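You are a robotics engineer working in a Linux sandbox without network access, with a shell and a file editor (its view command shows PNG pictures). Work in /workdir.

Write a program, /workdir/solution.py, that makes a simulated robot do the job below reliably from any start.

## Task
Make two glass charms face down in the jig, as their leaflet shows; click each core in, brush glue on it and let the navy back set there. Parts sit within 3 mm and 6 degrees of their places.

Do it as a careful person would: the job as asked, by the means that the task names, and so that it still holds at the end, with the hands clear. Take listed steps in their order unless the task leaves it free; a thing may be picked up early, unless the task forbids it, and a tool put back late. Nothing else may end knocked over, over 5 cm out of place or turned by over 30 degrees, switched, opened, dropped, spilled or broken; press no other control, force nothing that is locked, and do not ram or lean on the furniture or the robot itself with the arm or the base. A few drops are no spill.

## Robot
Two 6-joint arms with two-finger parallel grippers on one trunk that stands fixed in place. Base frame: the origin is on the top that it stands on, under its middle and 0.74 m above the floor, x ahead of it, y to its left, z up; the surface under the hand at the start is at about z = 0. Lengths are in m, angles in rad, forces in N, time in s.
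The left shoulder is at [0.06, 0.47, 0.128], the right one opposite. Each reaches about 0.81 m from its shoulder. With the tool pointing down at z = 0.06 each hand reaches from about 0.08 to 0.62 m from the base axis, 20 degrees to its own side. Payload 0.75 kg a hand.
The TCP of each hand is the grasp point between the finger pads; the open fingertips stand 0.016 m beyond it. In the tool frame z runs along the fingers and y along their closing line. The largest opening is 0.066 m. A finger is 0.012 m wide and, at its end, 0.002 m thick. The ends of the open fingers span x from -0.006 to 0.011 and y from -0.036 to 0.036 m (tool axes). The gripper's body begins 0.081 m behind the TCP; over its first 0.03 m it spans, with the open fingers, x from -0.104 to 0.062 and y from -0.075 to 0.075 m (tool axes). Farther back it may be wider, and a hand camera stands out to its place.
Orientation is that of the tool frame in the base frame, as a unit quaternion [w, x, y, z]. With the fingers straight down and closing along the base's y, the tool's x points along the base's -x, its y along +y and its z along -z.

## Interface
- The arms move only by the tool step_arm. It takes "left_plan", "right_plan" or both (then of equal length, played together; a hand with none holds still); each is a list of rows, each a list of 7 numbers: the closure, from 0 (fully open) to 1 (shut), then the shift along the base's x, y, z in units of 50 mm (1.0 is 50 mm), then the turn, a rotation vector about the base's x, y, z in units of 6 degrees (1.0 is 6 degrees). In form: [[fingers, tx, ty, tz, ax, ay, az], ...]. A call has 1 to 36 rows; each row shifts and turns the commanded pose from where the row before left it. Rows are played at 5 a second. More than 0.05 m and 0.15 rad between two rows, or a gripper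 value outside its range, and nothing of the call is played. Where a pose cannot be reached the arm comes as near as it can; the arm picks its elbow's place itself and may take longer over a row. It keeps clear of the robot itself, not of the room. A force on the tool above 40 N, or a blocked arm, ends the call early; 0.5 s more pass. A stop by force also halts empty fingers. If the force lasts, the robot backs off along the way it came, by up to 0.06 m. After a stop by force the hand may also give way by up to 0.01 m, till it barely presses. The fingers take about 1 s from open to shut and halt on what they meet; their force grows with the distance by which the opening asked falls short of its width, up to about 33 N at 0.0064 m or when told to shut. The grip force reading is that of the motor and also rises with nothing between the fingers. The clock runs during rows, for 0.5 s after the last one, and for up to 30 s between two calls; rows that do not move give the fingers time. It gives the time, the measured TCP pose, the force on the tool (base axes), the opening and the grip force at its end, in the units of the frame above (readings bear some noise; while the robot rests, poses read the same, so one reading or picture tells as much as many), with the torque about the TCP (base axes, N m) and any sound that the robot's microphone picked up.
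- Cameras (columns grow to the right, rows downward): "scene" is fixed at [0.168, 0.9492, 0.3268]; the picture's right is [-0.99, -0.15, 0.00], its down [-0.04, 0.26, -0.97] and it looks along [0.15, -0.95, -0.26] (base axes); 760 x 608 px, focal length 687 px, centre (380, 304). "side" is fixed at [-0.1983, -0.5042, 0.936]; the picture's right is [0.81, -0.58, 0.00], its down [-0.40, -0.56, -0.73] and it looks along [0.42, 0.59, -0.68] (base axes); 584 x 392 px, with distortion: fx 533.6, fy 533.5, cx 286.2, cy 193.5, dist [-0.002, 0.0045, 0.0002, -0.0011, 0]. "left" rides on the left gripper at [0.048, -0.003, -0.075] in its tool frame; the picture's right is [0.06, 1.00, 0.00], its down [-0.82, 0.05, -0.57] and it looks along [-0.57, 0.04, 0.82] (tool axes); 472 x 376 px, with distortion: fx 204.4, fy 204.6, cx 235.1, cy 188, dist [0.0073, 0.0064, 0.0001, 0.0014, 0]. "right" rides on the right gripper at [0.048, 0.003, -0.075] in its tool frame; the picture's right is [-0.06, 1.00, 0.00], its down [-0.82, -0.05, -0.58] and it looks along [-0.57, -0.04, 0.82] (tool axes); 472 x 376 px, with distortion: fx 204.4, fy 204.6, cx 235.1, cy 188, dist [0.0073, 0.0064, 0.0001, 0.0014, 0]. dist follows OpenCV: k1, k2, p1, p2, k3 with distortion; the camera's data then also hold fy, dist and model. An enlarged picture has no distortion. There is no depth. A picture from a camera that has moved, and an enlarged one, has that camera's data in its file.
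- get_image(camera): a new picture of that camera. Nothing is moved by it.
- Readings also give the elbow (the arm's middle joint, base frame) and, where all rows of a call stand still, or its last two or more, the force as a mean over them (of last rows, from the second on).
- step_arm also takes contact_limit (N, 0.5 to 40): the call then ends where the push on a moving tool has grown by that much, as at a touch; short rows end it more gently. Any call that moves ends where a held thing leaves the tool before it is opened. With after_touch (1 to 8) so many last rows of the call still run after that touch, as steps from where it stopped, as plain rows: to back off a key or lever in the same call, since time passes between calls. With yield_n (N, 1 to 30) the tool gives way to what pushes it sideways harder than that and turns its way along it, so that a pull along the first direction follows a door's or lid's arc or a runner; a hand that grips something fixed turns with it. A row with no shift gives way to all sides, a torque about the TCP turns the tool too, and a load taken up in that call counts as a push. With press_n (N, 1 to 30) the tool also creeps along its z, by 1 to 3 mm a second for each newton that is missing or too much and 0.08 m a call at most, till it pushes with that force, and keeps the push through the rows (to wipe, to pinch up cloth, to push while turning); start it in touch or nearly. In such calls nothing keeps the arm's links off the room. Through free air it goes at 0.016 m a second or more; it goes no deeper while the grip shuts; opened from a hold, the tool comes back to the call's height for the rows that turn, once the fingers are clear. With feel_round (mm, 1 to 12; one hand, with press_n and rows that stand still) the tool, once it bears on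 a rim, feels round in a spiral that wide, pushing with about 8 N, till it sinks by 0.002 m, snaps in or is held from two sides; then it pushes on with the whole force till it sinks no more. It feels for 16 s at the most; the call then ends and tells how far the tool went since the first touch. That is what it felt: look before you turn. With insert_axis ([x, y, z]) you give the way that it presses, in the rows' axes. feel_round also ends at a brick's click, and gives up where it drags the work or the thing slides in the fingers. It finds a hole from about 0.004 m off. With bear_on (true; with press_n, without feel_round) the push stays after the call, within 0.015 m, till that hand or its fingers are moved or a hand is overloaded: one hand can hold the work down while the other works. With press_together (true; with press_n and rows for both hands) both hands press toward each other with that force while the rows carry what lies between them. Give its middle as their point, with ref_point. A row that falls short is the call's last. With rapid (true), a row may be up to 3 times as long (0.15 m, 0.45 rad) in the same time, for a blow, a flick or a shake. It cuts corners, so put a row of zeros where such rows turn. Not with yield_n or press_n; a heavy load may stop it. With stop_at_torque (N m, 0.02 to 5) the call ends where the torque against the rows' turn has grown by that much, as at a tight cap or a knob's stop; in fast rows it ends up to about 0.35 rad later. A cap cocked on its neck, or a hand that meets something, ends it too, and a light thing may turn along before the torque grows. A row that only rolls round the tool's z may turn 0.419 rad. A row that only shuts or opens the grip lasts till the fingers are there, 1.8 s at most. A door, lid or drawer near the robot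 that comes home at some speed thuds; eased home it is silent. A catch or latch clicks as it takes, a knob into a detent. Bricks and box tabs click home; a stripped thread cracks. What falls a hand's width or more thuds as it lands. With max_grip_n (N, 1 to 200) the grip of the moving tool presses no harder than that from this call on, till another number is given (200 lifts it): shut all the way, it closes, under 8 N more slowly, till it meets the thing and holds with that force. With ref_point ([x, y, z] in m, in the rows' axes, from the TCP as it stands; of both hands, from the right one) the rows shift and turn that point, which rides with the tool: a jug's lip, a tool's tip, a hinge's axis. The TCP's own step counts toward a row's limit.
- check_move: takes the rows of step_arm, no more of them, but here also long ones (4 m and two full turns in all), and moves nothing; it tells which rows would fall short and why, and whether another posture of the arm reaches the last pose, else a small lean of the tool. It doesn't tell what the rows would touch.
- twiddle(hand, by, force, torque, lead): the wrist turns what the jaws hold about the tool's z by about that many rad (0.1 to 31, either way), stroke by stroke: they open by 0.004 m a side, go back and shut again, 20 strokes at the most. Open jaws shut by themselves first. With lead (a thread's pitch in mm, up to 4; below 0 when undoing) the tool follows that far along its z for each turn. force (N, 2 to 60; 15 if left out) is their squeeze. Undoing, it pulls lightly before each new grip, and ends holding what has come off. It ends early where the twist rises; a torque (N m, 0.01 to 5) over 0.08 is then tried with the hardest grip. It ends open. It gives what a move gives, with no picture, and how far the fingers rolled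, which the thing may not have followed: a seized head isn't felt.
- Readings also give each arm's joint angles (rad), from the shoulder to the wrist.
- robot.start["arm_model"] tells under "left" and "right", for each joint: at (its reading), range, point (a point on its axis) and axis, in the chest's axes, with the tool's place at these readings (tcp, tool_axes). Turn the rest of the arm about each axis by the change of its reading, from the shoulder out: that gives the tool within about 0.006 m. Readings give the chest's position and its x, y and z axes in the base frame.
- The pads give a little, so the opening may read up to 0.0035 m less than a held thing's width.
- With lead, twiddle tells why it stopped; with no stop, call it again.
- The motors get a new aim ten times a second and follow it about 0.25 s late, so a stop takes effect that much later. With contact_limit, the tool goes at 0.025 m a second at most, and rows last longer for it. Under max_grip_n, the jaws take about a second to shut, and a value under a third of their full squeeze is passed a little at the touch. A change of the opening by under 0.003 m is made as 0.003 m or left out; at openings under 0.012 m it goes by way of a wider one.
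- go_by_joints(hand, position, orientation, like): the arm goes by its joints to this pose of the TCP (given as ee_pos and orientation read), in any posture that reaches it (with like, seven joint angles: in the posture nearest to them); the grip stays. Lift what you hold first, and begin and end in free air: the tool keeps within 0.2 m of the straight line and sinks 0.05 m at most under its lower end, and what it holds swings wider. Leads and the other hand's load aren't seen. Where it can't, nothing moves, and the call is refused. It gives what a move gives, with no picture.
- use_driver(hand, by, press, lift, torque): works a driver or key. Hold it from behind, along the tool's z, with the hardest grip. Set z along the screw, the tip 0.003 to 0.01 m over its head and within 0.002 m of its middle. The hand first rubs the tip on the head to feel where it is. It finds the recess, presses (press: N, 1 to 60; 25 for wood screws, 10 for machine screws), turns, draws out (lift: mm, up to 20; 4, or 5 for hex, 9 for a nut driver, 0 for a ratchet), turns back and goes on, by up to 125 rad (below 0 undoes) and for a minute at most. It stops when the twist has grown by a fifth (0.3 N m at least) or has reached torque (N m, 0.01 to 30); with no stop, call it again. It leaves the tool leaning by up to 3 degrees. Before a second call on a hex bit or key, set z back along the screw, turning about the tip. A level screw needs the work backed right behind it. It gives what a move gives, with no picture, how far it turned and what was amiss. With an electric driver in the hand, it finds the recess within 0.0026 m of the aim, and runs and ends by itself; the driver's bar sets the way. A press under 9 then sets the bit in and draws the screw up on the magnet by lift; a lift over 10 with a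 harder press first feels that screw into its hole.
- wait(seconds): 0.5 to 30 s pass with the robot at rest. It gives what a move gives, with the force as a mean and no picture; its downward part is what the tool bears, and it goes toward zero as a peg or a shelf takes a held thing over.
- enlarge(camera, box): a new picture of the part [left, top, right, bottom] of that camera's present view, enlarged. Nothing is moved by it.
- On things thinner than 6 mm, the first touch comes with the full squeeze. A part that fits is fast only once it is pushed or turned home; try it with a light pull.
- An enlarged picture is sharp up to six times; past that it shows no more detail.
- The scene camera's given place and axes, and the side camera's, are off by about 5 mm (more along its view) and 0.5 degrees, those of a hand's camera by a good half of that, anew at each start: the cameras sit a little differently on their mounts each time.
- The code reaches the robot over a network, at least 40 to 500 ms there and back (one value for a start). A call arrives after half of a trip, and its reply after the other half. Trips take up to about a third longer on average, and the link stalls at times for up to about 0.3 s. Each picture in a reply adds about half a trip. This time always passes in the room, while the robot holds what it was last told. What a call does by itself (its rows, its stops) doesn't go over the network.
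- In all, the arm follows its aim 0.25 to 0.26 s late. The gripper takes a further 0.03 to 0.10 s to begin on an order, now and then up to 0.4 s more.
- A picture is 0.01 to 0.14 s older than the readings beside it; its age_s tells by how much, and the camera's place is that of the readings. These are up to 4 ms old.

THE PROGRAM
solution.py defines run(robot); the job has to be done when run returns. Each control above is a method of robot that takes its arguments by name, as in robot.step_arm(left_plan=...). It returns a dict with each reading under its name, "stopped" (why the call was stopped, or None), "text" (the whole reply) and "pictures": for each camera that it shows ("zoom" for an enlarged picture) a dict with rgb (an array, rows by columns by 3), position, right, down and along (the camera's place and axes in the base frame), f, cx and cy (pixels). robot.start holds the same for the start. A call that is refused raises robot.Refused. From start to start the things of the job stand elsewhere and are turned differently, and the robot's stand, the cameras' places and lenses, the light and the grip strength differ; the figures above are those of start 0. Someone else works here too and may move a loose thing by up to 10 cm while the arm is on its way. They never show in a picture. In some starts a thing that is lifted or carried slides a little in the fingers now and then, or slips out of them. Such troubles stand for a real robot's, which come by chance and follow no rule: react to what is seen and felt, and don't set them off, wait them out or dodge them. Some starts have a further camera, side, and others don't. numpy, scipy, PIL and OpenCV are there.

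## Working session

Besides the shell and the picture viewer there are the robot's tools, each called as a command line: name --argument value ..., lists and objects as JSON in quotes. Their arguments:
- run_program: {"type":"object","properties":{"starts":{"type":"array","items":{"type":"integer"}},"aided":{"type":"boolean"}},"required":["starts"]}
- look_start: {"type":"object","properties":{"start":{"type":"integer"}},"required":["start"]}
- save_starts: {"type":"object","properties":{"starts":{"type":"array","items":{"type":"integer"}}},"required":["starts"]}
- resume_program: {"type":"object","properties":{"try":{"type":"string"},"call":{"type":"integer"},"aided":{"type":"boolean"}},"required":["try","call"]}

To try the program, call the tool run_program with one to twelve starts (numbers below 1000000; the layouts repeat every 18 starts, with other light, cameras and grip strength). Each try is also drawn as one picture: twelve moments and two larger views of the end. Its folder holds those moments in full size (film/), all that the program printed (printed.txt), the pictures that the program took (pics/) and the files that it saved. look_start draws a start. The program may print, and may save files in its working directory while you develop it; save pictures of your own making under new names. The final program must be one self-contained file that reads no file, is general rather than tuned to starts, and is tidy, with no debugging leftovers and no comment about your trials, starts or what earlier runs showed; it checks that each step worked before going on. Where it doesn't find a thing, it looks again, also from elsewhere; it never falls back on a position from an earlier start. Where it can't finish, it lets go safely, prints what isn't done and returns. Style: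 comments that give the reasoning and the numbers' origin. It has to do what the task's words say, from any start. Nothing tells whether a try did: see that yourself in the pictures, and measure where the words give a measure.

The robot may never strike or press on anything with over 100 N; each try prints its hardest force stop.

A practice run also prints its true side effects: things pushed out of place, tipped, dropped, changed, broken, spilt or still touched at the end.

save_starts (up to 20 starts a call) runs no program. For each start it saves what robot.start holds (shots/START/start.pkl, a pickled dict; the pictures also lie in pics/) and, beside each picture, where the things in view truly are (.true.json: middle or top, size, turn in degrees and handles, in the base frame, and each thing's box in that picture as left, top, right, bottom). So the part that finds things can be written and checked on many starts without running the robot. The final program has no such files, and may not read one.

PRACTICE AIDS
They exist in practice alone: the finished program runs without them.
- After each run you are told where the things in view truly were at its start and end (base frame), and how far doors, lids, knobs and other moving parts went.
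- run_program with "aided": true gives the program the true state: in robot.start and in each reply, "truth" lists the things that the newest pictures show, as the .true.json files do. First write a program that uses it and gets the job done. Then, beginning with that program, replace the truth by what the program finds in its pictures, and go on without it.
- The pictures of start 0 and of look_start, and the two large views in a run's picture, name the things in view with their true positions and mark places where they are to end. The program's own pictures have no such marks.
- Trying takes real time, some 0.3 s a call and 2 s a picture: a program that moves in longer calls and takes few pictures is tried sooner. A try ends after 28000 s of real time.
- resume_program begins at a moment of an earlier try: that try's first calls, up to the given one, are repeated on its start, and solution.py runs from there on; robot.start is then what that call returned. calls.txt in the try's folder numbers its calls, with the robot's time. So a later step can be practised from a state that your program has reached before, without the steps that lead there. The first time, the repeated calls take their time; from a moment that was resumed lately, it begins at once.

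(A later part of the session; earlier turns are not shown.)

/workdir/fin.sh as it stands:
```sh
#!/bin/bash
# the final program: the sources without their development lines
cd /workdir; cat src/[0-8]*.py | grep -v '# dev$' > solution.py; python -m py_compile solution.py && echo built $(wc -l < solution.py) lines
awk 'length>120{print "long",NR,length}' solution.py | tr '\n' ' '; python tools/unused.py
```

```bash
cd /workdir && sed -n 400,770p src/70_job.py; cat src/80_run.py
```

```text
        for ahead in range(-12, 43, 6):
            arm.shift((edge @ (np.array([ahead, 0, 9]) * MM) - arm.hand @ middle, 3))
        self.held = ((disc, side), arm.hand.inverse() @ flat(*arm.hand @ middle, 0))
        # Only on a flat top does a glass show which side is up.
        if disc is GLASS:
            return self.let_go()
        arm.rise(HOVER)
        self.put_on_stand(disc, side)

    def fetch_right_side_up(self, part, side):
        for _ in range(3):
            if (part, side) in self.unsure:
                self.search(part, side)
            if self.spun and self.sample is None:
                face = self.boards[1] @ SAMPLE_ON_BOARD.shifted(SAMPLE_PICTURE * Z)
                self.sample = self.look_at(face.p, 0.08), face
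                note("pic")  # dev
            if (part, side) not in self.flipped:
                return self.fetch(part, side)
            self.turn_over(part, side)
        raise Lost(f"the {SIDE_NAMES[side]} {part.name} stays upside down")

    def showing_poses(self):
        """Poses in which the scene camera sees a held disc's underside, the nearest to it first."""
        eye, obstacles, found = self.robot.start["pictures"]["scene"]["position"], self.obstacles(), []
        for place in sorted(SHOWING_PLACES, key=lambda place: np.linalg.norm(eye - place)):
            ray = unit(eye - place)
            poses = [Pose(pointing(np.arctan2(ray[1], ray[0]), np.arccos(-ray[2]) - aslant * DEG), place)
                     for aslant in (30, 40, 50)]
            found += [pose for pose in poses if self.possible(pose, self.arm.gap, obstacles, 20 * MM)][:1]
        return found

    def read_picture(self):
        """Learns how the held picture is turned, by comparing its print with the sample's. Tells whether it could."""
        whole, (key, held) = self.robot.start["pictures"]["scene"], self.held
        for pose in self.showing_poses()[:3]:
            self.go(pose)
            face = self.arm.hand @ held @ Pose(turn(Y * np.pi))
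            reply = self.robot.enlarge(camera="scene", box=box_around(whole, given_pose(whole), face.p, 0.15))
            note("pic")  # dev
            twist, correlation = find_likeness(SceneView(reply["pictures"]["zoom"], face), *self.sample)
            print("  shown", pose.p * 1e3, round(180 - pose.slant / DEG), round(twist / DEG), round(correlation, 2))  # dev
            # Against the sample under its glass, the right turn scores 0.5 or more, and a wrong one 0.3 at most.
            if correlation > 0.4:
                self.held = (key, held @ flat(0, 0, 0, -twist))
                return True
        return False

    def set_upright(self, side):
        """A picture's blank side doesn't tell how it has turned in a fall, so its print is looked at."""
        known = self.read_picture()
        tool = self.nest(side).shifted(15 * MM * Z) @ self.held[1].inverse()
        if not self.possible(tool, self.arm.gap, self.obstacles(), 0):
            self.put_on_stand(PICTURE, side)
            raise Trouble("the picture needs another grip")
        self.spun.discard(side)
        if not known:
            self.flaws.append(f"the {SIDE_NAMES[side]} picture's turn couldn't be checked")

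    # -------- laying it

    def fit_held(self, view):
        """Finds the held part in a picture. It can slide and rock between the pads, but not across them."""
        (part, _), held = self.held
        hand = self.arm.hand
        fit, wide = (Fit([view], part.outline, hand @ held, np.array(
            [slide * MM, 0.15 * MM, 0.7 * slide * MM, 0.3 * DEG, rock * DEG, 1e-6]), hand.R, part.contrast)
            for slide, rock in ((1.2, 2), (4, 10)))
        if wide.support > fit.support + 0.1:
            fit = wide
        note("held", ((hand.inverse() @ fit.pose).p - held.p), turn_between(held.R, hand.R.T @ fit.pose.R), fit.support)  # dev
        note("fits", fit)  # dev
        if fit.support < 0.4:
            raise Trouble(f"the {part.name} isn't seen between the fingers")
        return fit

    def sight_nest(self, view, side):
        """Where a picture shows a nest, or the bezel on it. This takes out the arm's last errors."""
        jig = Fit([view], lambda eye: jig_outline(eye, not self.stacks[side]), self.jig, spread(0.8, 0.6, 0))
        if jig.support < 0.4:
            note("fits", jig)  # dev
            raise Trouble("the jig isn't seen clearly")
        nest = self.nest(side, jig.pose)
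        if not self.stacks[side]:
            return nest
        bezel = Fit([view], rim_outline, nest, spread(0.6, 0, 0))
        note("nest", jig.pose.p - self.jig.p, jig.support, nest.inverse() @ bezel.pose.p, bezel.support)  # dev
        return bezel.pose

    def aim(self, part, side):
        """Hovers beside the nest, where one picture shows both it and the held part."""
        arm, nest, doubtful = self.arm, self.nest(side), []
        # Each further look has something else behind the part.
        for beside in np.array([0, 15, -15]) * MM:
            tool = nest @ self.held[1].inverse()
            ahead = unit(tool.R[:, 0] * [-1, -1, 0])
            self.hover(tool.shifted(40 * MM * Z + 30 * MM * ahead + beside * np.cross(Z, ahead)))
            view = arm.look(nest @ (20 * MM * Z) + 12 * MM * ahead, 0.1)
            fit, place = self.fit_held(view), self.sight_nest(view, side)
            # What is seen through the glass can pass for its edge, so one poor fit isn't believed.
            if fit.support < (0.77 if part is GLASS else 0.65):
                doubtful.append(arm.hand.inverse() @ fit.pose)
                continue
            # A round thing can roll a little as the fingers close. A bezel's tab needs a wider picture.
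            pose = self.find_turn(part, [arm.look(fit.pose.p, 0.1) if part is BEZEL else view], fit.pose, 20)
            if pose is None or arm.angles(nest @ pose.inverse() @ arm.hand) is None:
                pose = fit.pose
            if part is BEZEL: note("pic")  # dev
            if part in (BEZEL, BACK): print("  tab", round(wrap(pose.yaw - fit.pose.yaw) / DEG))  # dev
            self.held = ((part, side), arm.hand.inverse() @ pose)
            if np.linalg.norm(turn_between(pose.R, place.R)) < 3 * DEG:
                break
        if len(doubtful) == 3:
            self.held = ((part, side), Pose(self.held[1].R, np.median([pose.p for pose in doubtful], 0)))
        return place

    def lay(self, part, side):
        arm, place = self.arm, self.aim(part, side)
        middle = self.held[1].p
        if part is BEZEL:
            # It is centred just over the pins and then lowered between them.
            arm.settle(middle, place.p + 6.5 * MM * Z, np.array([0.55, 0.55, 1]) * MM)
            arm.shift((-4 * MM * Z, 8))
        else:
            # The fingertips stay just over the bezel, whose mouth catches a disc within 1.1 mm.
            # The back lies on top and has more play; it should not swing about over the glue for long.
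            within = {GLASS: 0.35, BACK: 0.8}.get(part, 0.45)
            under = -((finger_points(arm.gap) - middle) @ arm.hand.R[2]).min()
            arm.settle(middle, place.p + (BEZEL_HEIGHT + 1.8 * MM + max(under, 0)) * Z,
                       np.array([within, within, 1]) * MM)
        note("lay", place.p - arm.hand @ middle)  # dev
        arm.open(2 * part.radius + 7 * MM, 1)
        self.note_release()
        arm.rise(HOVER)

    def take_back(self, part, side, why):
        """Counts a part that was taken to be in place as a loose one again."""
        self.stacks[side].pop()
        self.lying[part, side] = self.let_go_at
        self.unsure.add((part, side))
        raise Trouble(f"the {SIDE_NAMES[side]} {part.name} {why}")

    def inspect_bezel(self, side):
        nest = self.nest(side)
        view = self.look_at(nest.p + 5 * MM * Z, 0.09)
        fit = Fit([view], BEZEL.outline, nest, spread(1.5, 1, 3))
        note("fits", fit)  # dev
        pose = self.find_turn(BEZEL, [view], fit.pose)
        note("inspect", "bezel", side, fit.pose.R, fit.pose.p, wrap((pose or nest).yaw - nest.yaw), fit.support)  # dev
        print("   bezel at", (nest.inverse() @ fit.pose.p) * 1e3, round(fit.pose.slant / DEG))  # dev
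        # Resting on a pin it would slant by 8 degrees.
        if fit.support < 0.65 or pose is None or pose.slant > 4.5 * DEG or np.linalg.norm(pose.p - nest.p) > 3 * MM:
            self.take_back(BEZEL, side, "isn't down between the pins")
        if abs(wrap(pose.yaw - nest.yaw)) > 3.5 * DEG:
            self.take_back(BEZEL, side, "lies askew")

    def straighten(self, side, pose):
        """Turns a bezel between its pins, with all that lies in it."""
        arm, grasp = self.arm, self.choose(BEZEL, side, pose)
        if grasp is None:
            raise Lost(f"the {SIDE_NAMES[side]} bezel can't be turned")
        self.hover((pose @ grasp.tool).shifted(HOVER * Z))
        arm.open(grasp.gap, 1)
        arm.settle(grasp.point, pose @ grasp.tool @ grasp.point, np.array([1, 1, 0.6]) * MM)
        arm.shut(BEZEL.force)
        twist = wrap(self.jig.yaw - pose.yaw)
        arm.play([pose @ flat(0, 0, 0, angle) @ pose.inverse() @ arm.hand for angle in np.linspace(0, twist, 6)])
        arm.open(grasp.gap, 1)
        arm.rise(HOVER)

    def draw_in(self, disc, pose, off):
        """Draws a disc that hangs on the bezel's rim on against the far wall, so that it drops in."""
        outward = unit(off)
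        way = np.array([-off - 3.2 * MM * outward])
        if disc is GLASS:
            # Its low edge is caught in the bezel's hole; pressing on the raised edge levers that out.
            raised = pose.p + (disc.radius * np.cos(pose.slant) - 1 * MM) * outward
            # One picture can make its slant seem 10 degrees less than it is.
            self.slide(raised + (disc.height + disc.radius * np.sin(pose.slant + 15 * DEG)) * Z, way, gap=0)
        else:
            self.slide(pose @ (disc.height * Z) + 2.5 * MM * outward * (pose.slant > 2 * DEG), way)

    def inspect_disc(self, disc, side):
        """Looks whether a disc lies level in the bezel's middle, and the bezel still straight."""
        view = self.look_at(self.nest(side).p + 5 * MM * Z, 0.09)
        bezel = self.sight_nest(view, side)
        pose = fit_in_bezel(view, disc, bezel)
        pose = pose and self.find_turn(disc, [view], pose)
        if pose is None:
            self.take_back(disc, side, "isn't in the bezel")
        off, twist = (pose.p - bezel.p) * [1, 1, 0], abs(wrap(bezel.yaw - pose.yaw))
        note("inspect", disc.name, side, bezel.R, bezel.p, twist * (disc is BACK), 0)  # dev
        print("   disc at", off * 1e3, round(pose.slant / DEG))  # dev
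        if disc is BACK:
            # The glue holds it at once, so it can only be measured against the task's limits.
            if np.linalg.norm(off) > 3 * MM or twist > 6 * DEG:
                self.flaws.append(f"the {SIDE_NAMES[side]} back has stuck {np.linalg.norm(off) / MM:.1f} mm "
                                  f"and {twist / DEG:.0f} degrees off its place")
        elif pose.slant > 2 * DEG or np.linalg.norm(off) > 1.5 * MM:     # the bezel leaves 1.1 mm of play
            self.draw_in(disc, pose, off)
            raise Trouble(f"the {SIDE_NAMES[side]} {disc.name} didn't lie right")
        # What falls on a bezel or is slid over it can turn it.
        tab = self.find_turn(BEZEL, [view], bezel, 25)
        print("   tab", tab and round(wrap(tab.yaw - bezel.yaw) / DEG))  # dev
        if tab and abs(wrap(tab.yaw - bezel.yaw)) > 4.5 * DEG:
            self.straighten(side, tab)
            raise Trouble(f"the {SIDE_NAMES[side]} bezel lay askew")

    def add(self, part, side):
        if part not in self.stacks[side]:
            if self.held and (part, side) in self.flipped:
                self.put_on_stand(part, side)
            if not self.held:
                self.fetch_right_side_up(part, side)
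            if part is PICTURE and side in self.spun:
                self.set_upright(side)
            self.lay(part, side)
        if part is BEZEL:
            self.inspect_bezel(side)
        else:
            self.inspect_disc(part, side)

    def click(self, side):
        """Presses the core's middle with the shut fingers, harder and harder, till it snaps in."""
        arm, top = self.arm, self.nest(side) @ ((CORE.seat + CORE.height) * Z)
        R, tip = self.fingertip_pose([top + 2 * MM * Z], self.obstacles(), 1 * MM)
        arm.shut(30)
        self.hover(Pose(R, top + 20 * MM * Z - R @ tip))
        arm.settle(tip, top + 2 * MM * Z, np.ones(3) * 1.5 * MM)
        snaps = arm.snaps
        for force in (5, 10, 18, 24, 30):
            arm.shift((np.zeros(3), 5), press_n=force)
            if arm.snaps > snaps:
                break
        print("  click", force, (arm.hand @ tip - top) * 1e3)  # dev
        arm.shift((50 * MM * Z, 4))
        if arm.snaps == snaps:
            raise Trouble(f"the {SIDE_NAMES[side]} core didn't click")

    # -------- the glue

    def sight_holder(self, width):
        guess = self.boards[-1] @ BRUSH_ON_BOARD
        view = self.arm.look(guess @ (55 * MM * Z), width)
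        holder = Fit([view], holder_outline, guess, spread(2.5, 0.5, 0.2))
        print("  holder", (holder.pose.p - guess.p) * 1e3, round(holder.support, 2))  # dev
        if holder.support < 0.55:
            note("fits", holder)  # dev
            raise Missing("the brush's holder isn't where it was")
        return view, holder.pose

    def sight_standing_brush(self):
        view, holder = self.sight_holder(0.135)
        brush = Fit([view], standing_brush_outline, holder, spread(0.7, 0.3, 2))
        note("fits", brush)  # dev
        print("  standing", round(brush.support, 2), round(brush.pose.slant / DEG))  # dev
        if brush.support < 0.55:
            raise Trouble("the brush isn't in its holder")
        return brush.pose

    def pen_hold(self, holder):
        """The brush is held like a pen, at 30 degrees to the fingers, so that the camera sees its tip.

        For a far holder the fingers lean more, till the arm can draw the brush out with its elbow well bent.
        """
        for lean in np.arange(30, 66, 5) * DEG:
            R = pointing(self.arm.outward(holder.p), lean)
            if all(self.arm.angles(Pose(R, holder @ ((BRUSH_GRIP + lift) * Z)), 0.7) is not None for lift in (0, 0.07)):
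                return R
        raise Lost("the brush is out of reach")

    def take_brush(self):
        arm, holder = self.arm, self.boards[-1] @ BRUSH_ON_BOARD
        R = self.pen_hold(holder)
        print("  brush lean", round(180 - Pose(R).slant / DEG))  # dev
        point, ahead = np.array([3, 0, 4]) * MM, unit(R[:, 2] * [1, 1, 0])
        arm.open(50 * MM, 2)
        self.hover(Pose(R, holder @ (95 * MM * Z) - R @ point - 40 * MM * ahead))
        brush = self.sight_standing_brush()
        arm.shift((40 * MM * ahead, 4))
        arm.settle(point, brush @ (BRUSH_GRIP * Z), np.ones(3) * 1.5 * MM)
        arm.shut(20)
        if not -3 * MM < arm.gap - 2 * BRUSH_RADIUS < 1 * MM:
            raise Trouble("the fingers didn't close on the brush")
        self.brush, self.taken_at = arm.hand.inverse() @ brush, arm.hand
        self.brush.p[1] = 0
        arm.rise(50 * MM)

    def fit_brush(self, view):
        """Finds the held brush in a picture: it can slide along itself and rock between the pads."""
        hand, grip = self.arm.hand, Pose(p=BRUSH_GRIP * Z)
        guess = hand @ self.brush @ grip
        along = guess.R[:, 2]
        across = unit(np.cross(hand.R[:, 1], along))
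        axes = np.stack([across, np.cross(along, across), along], 1)
        for slide, rock in ((1.5, 2), (5, 8)):
            fit = Fit([view], lambda eye: held_brush_outline(grip @ eye).placed(grip.inverse()), guess,
                      np.array([0.3 * slide * MM, 0.15 * MM, slide * MM, 0.3 * DEG, rock * DEG, 1e-6]), axes)
            if fit.support > 0.7:
                break
        new = hand.inverse() @ fit.pose @ grip.inverse()
        print("  brush tip moved", (new @ (BRUSH_TIP * Z) - self.brush @ (BRUSH_TIP * Z)) * 1e3, round(fit.support, 2))  # dev
        note("fits", fit)  # dev
        if fit.support < 0.5:
            raise Trouble("the brush isn't seen between the fingers")
        self.brush = new

    def glue(self, side):
        """Three strokes across the core, well inside its edge; the glue shows as white on gold."""
        if self.brush is None:
            self.take_brush()
        arm, core = self.arm, self.nest(side) @ (BACK.seat * Z)
        heading = arm.outward(core)
        away, sideways, _ = turn(Z * heading).T
        R = pointing(heading, 27 * DEG)     # with more lean the wrist would be nearly straight here
        above = Pose(R, core + 22 * MM * Z - R @ (self.brush @ (BRUSH_TIP * Z)))
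        self.hover(above)
        before = arm.look(core + 18 * MM * Z, 0.11)
        self.fit_brush(before)
        tip, core = self.brush @ (BRUSH_TIP * Z), self.sight_nest(before, side) @ (BACK.seat * Z)
        # Sideways strokes take the first joint only, so the tip keeps its height.
        for offset, length in ((7.5, 13), (0, 19), (-7.5, 13)):
            # The glue takes from 3 mm away, so it begins before the stroke does, and the tip is
            # brought into line well above.
            start = core + (offset * away + (length / 2 - 2) * sideways) * MM
            arm.settle(tip, start + 13 * MM * Z, np.array([2.5, 2.5, 3]) * MM)
            arm.settle(tip, start + 1 * MM * Z, np.array([2, 2, 1]) * MM)
            arm.shift((-length * MM * sideways, 10))
            note("stroke", arm.hand @ tip - core)  # dev
            arm.rise(15 * MM)
        self.hover(above)
        after = arm.look(core + 18 * MM * Z, 0.11)
        note("pic")  # dev
        face = core + np.sqrt(np.linspace(0.02, 1, 30))[:, None, None] * 15 * MM * spokes(60)
        paler = tones_at(before, face)[0][..., 2] - tones_at(after, face)[0][..., 2] > 0.15
        print("  glued", round(paler.mean(), 2))  # dev
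        if paler.mean() < 0.05:
            raise Trouble(f"no glue is seen on the {SIDE_NAMES[side]} core")

    def return_brush(self):
        arm, holder = self.arm, self.boards[-1] @ BRUSH_ON_BOARD
        if self.brush:
            R = self.pen_hold(holder)
            for _ in range(3):
                upright = np.cross(R @ self.brush.R[:, 2], Z)
                R = turn(upright) @ R
                self.hover(Pose(R, holder @ ((HOLDER_TOP + 12 * MM) * Z) - R @ (self.brush @ (BRUSH_TIP * Z))))
                view, holder = self.sight_holder(0.14)
                self.fit_brush(view)
                if (arm.hand @ self.brush).slant < 4 * DEG:
                    break
            # The thin end goes in freely; the handle's shoulder has 1.4 mm of play in the hole.
            shoulder = self.brush @ (40 * MM * Z)
            miss = arm.settle(shoulder, holder @ ((HOLDER_TOP + 4 * MM) * Z), np.array([0.8, 0.8, 2]) * MM)
            arm.shift(((miss[2] - 7 * MM) * Z, 10))
            arm.open(50 * MM, 1)
            self.brush = None
            arm.shift((20 * MM * Z - 45 * MM * unit(arm.hand.R[:, 2] * [1, 1, 0]), 5))
        self.sight_standing_brush()

    def let_set(self):
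        """The hand goes well clear, and the glue gets 90 s; it holds firmly after some 20 s."""
        self.go(Pose(pointing(0, 0), self.jig.p + [-0.05, 0.05, 0.2]))
        for _ in range(3):
            self.robot.wait(seconds=30)


def run(robot):
    Job(robot).carry_out()
```

```bash
cd /workdir && ./fin.sh; cat tools/legs.py; cat tools/ed.py; cat exp/spin.py; cat exp/all.py; cat tools/lib.py; ls exp tools
```

```text
built 2271 lines
unused local board_outline {'eye'}
unused local rim_outline {'eye'}
unused local outline {'eye'}
unused attrs set()
False False
from lib import *
import time
J,log,V=job_of('087_start45'); J.table_edge=flat(-.1,.236,0); J.stacks={1:[BEZEL,GLASS],-1:[BEZEL,GLASS]}
for k in list(J.lying):
    if k[0] in(BEZEL,GLASS): del J.lying[k]
key=(PICTURE,1); print({s:b.p for s,b in J.boards.items()},J.jig.p)
for start in([.234,.436,0],[.33,.48,0],[.41,.3,0],[.40,.16,0],[.30,-.15,0],[.43,0,0]):
    start=np.array(start); J.lying[key]=flat(*start); obstacles=J.obstacles(but=key); firm=J.fixed()
    routes=Routes(start,.019,firm,obstacles); end=J.table_edge@(15*MM*X); way=routes.way(end); print('start',start,'effort',routes.effort(end),'whole',J.fingertip_pose(list(np.vstack([start,way])+4*MM*Z),firm,1*MM) is not None)
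    out=[]
    for p in way[::2]:
        t=J.fingertip_pose([p+4*MM*Z],firm,1*MM); out.append('(%d,%d %s c%d)'%(*p[:2]*1e3,'-' if t is None else '%d/%d'%(np.arctan2(-t[0][0,1],t[0][1,1])/DEG,-np.arcsin(t[0][2,0])/DEG),clearance(obstacles[1:],p+2*MM*Z)*1e3))
    print(' '.join(out))
def sub(f,a,b,n=1):
    s=open(f).read(); assert s.count(a)>=1,(f,a); open(f,'w').write(s.replace(a,b) if n==0 else s.replace(a,b,n))
def between(f,a,b,new):
    s=open(f).read(); i=s.index(a); j=s.index(b,i) if b else len(s); open(f,'w').write(s[:i]+new+s[j:])
CORE,SHAPES,FIND,ARM,ROOM,BENCH,JOB=['/workdir/src/'+f+'.py' for f in '10_core 20_shapes 30_find 40_arm 50_room 60_bench 70_job'.split()]
def experiment(robot):
    J=Job(robot); plain=J.steps(); rng=np.random.default_rng(int(abs(robot.start['left_ee_pos'][0])*1e5)); steps=[]
    def spin(part,side):
        if not J.held: J.fetch_right_side_up(part,side)
        a=rng.uniform(-np.pi,np.pi); print('! spun',part.name,side,round(a/DEG))
        J.held=(J.held[0],J.held[1]@flat(0,0,0,a)); J.put_on_stand(part,side)
    for s in plain:
        if s[1]==J.add and s[2] in(PICTURE,CORE): steps.append(('spin',spin,s[2],s[3]))
        steps.append(s)
        if s[0]=='clicking the right core in': break
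    J.steps=lambda:steps; J.carry_out()
    for l in list(LINES):
        if 'shown' in l: print('!',l)
def experiment(robot):
    J=Job(robot); J.carry_out(); print('! time',round(J.arm.reply['time']))
import glob,pickle,sys,os
sys.path.insert(0,'/workdir/tools')
from mont import mont
for _f in sorted(glob.glob('/workdir/src/[1-8]*.py')): exec(compile(open(_f).read(),_f,'exec'))
np.set_printoptions(linewidth=200,suppress=True,precision=2)
def load(run):
    L=pickle.load(open(run+'/log.pkl','rb'))
    for n,k,r in L:
        for p in r.get('pictures',{}).values():
            if p['rgb'].ndim<3: p['rgb']=cv2.imdecode(p['rgb'],1)
    return L
def notes(run): return pickle.load(open(run+'/notes.pkl','rb'))
class Replay:
    def __init__(s,log): s.log=log; s.start=log[0][2]; s.i=0; s.Refused=Exception
    def __getattr__(s,name):
        def f(**k):
            s.i+=1; n,_,r=s.log[s.i]; assert n==name,(s.i,n,name); return r
        return f
def rgb_of(m,wb=True):
    t=m.tones.copy()
    if wb: t[...,1:]-=np.median(t[m.seen][:,1:],0)
    L,a,b=np.moveaxis(t,-1,0); g=L-(a-b)/3; return np.ascontiguousarray((np.exp(np.stack([g-b,g,g+a],-1))*150-8).clip(0,255).astype(np.uint8)*m.seen[...,None])
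def views_of(log,model):
    out=[]; last=log[0][2]
    for i,(n,k,r) in enumerate(log[1:],1):
        if 'left_ee_pos' in r: last=r
        if k.get('camera')=='left':
            v=View(list(r['pictures'].values())[0],model,np.array(last['left_joint angles'])[model.chain.used],last['left_finger_gap']); v.i=i; v.kind=n; v.raw=list(r['pictures'].values())[0]['rgb']; out.append(v)
    return out
def paint(v,items,k=1):
    im=cv2.resize(v.rgb.astype(np.uint8)[:,:,::-1],None,fx=k,fy=k,interpolation=cv2.INTER_CUBIC)
    for uv,col in items:
        for u in (np.reshape(uv,(-1,2))+.5)*k-.5:
            if np.abs(u).max()<5000: cv2.circle(im,tuple((u*16).round().astype(int).tolist()),14,col,-1,cv2.LINE_AA,4)
    return im
def setup(run):
    """log, model, jig, dict call->view"""
    log=load('runs/'+run); N=notes('runs/'+run); c=next(n for n in N if n[0]=='cal'); m=Model(log[0][2]); m.set(c[1])
    return log,m,Pose(c[2],c[3]),{v.i:v for v in views_of(log,m)}
_d=open('/workdir/tools/dev.py').read(); exec(_d[_d.index('def restore'):])
def job_of(run,call=None):
    """A Job with the knowledge of the last state note at or before that call."""
    log,m,jig,V=setup(run); SS=[n[1] for n in notes('runs/'+run) if n[0]=='state']; S=SS[0] if call is None else [s for s in SS if s['call']<=call][-1]
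    J=Job(Replay(log)); restore(J,S); J.robot.i=S['call']
    last=[r for n,k,r in log[:S['call']+1] if 'left_ee_pos' in r][-1]; J.arm.take(last)
    return J,log,V
exp:
_head.py
_p.py
_t.py
all.py
b1.py
b2.py
b3.py
b4.py
b5.py
base.py
c1.py
creep.py
e1.py
e10.py
e11.py
e12.py
e2.py
e3.py
e4.py
e5.py
e6.py
e7.py
e8.py
e9.py
f1.py
f2.py
f3.py
f4.py
f5.py
f6.py
f7.py
f8.py
f9.py
flip.py
g1.py
glue0.py
glue0r.py
glue1.py
glue2.py
glue3.py
glue4.py
glue4r.py
glue5.py
glue6.py
h1.py
h2.py
h3.py
hung.py
p1.py
p2.py
p3.py
p4.py
probe54.py
rest.py
roll.py
shear.py
show.py
skew.py
spin.py
wedge.py

tools:
cal1.py
cal2.py
calls.py
crop.py
dev.py
dims.py
drops.py
e.py
e70.py
e71.py
e_brush.py
e_flats.py
e_gap.py
e_hang.py
e_ring.py
e_show.py
e_turn.py
ed.py
endyaw.py
firstmiss.py
grain.py
grain2.py
held.py
jl.py
kin.py
lanes.py
legs.py
lib.py
meas.py
mkinsp.py
mkres.py
mont.py
over.py
path.py
reach.py
reach2.py
rnd.py
rnd2.py
rolls.py
see.py
showchk.py
showchk2.py
showik.py
still.py
t1.py
t10.py
t11.py
t12.py
t13.py
t14.py
t15.py
t16.py
t17.py
t18.py
t19.py
t2.py
t20.py
t21.py
t22.py
t23.py
t24.py
t25.py
t26.py
t27.py
t28.py
t29.py
t3.py
t30.py
t31.py
t32.py
t33.py
t34.py
t35.py
t36.py
t37.py
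t38.py
t39.py
t4.py
t40.py
t41.py
t42.py
t43.py
t5.py
t6.py
t7.py
t8.py
t9.py
tabmap.py
tq.py
trace.py
truth.py
unused.py
v.py
woodz.py
yawbez.py
yawplot.py
yaws.py
yawsrc.py
```

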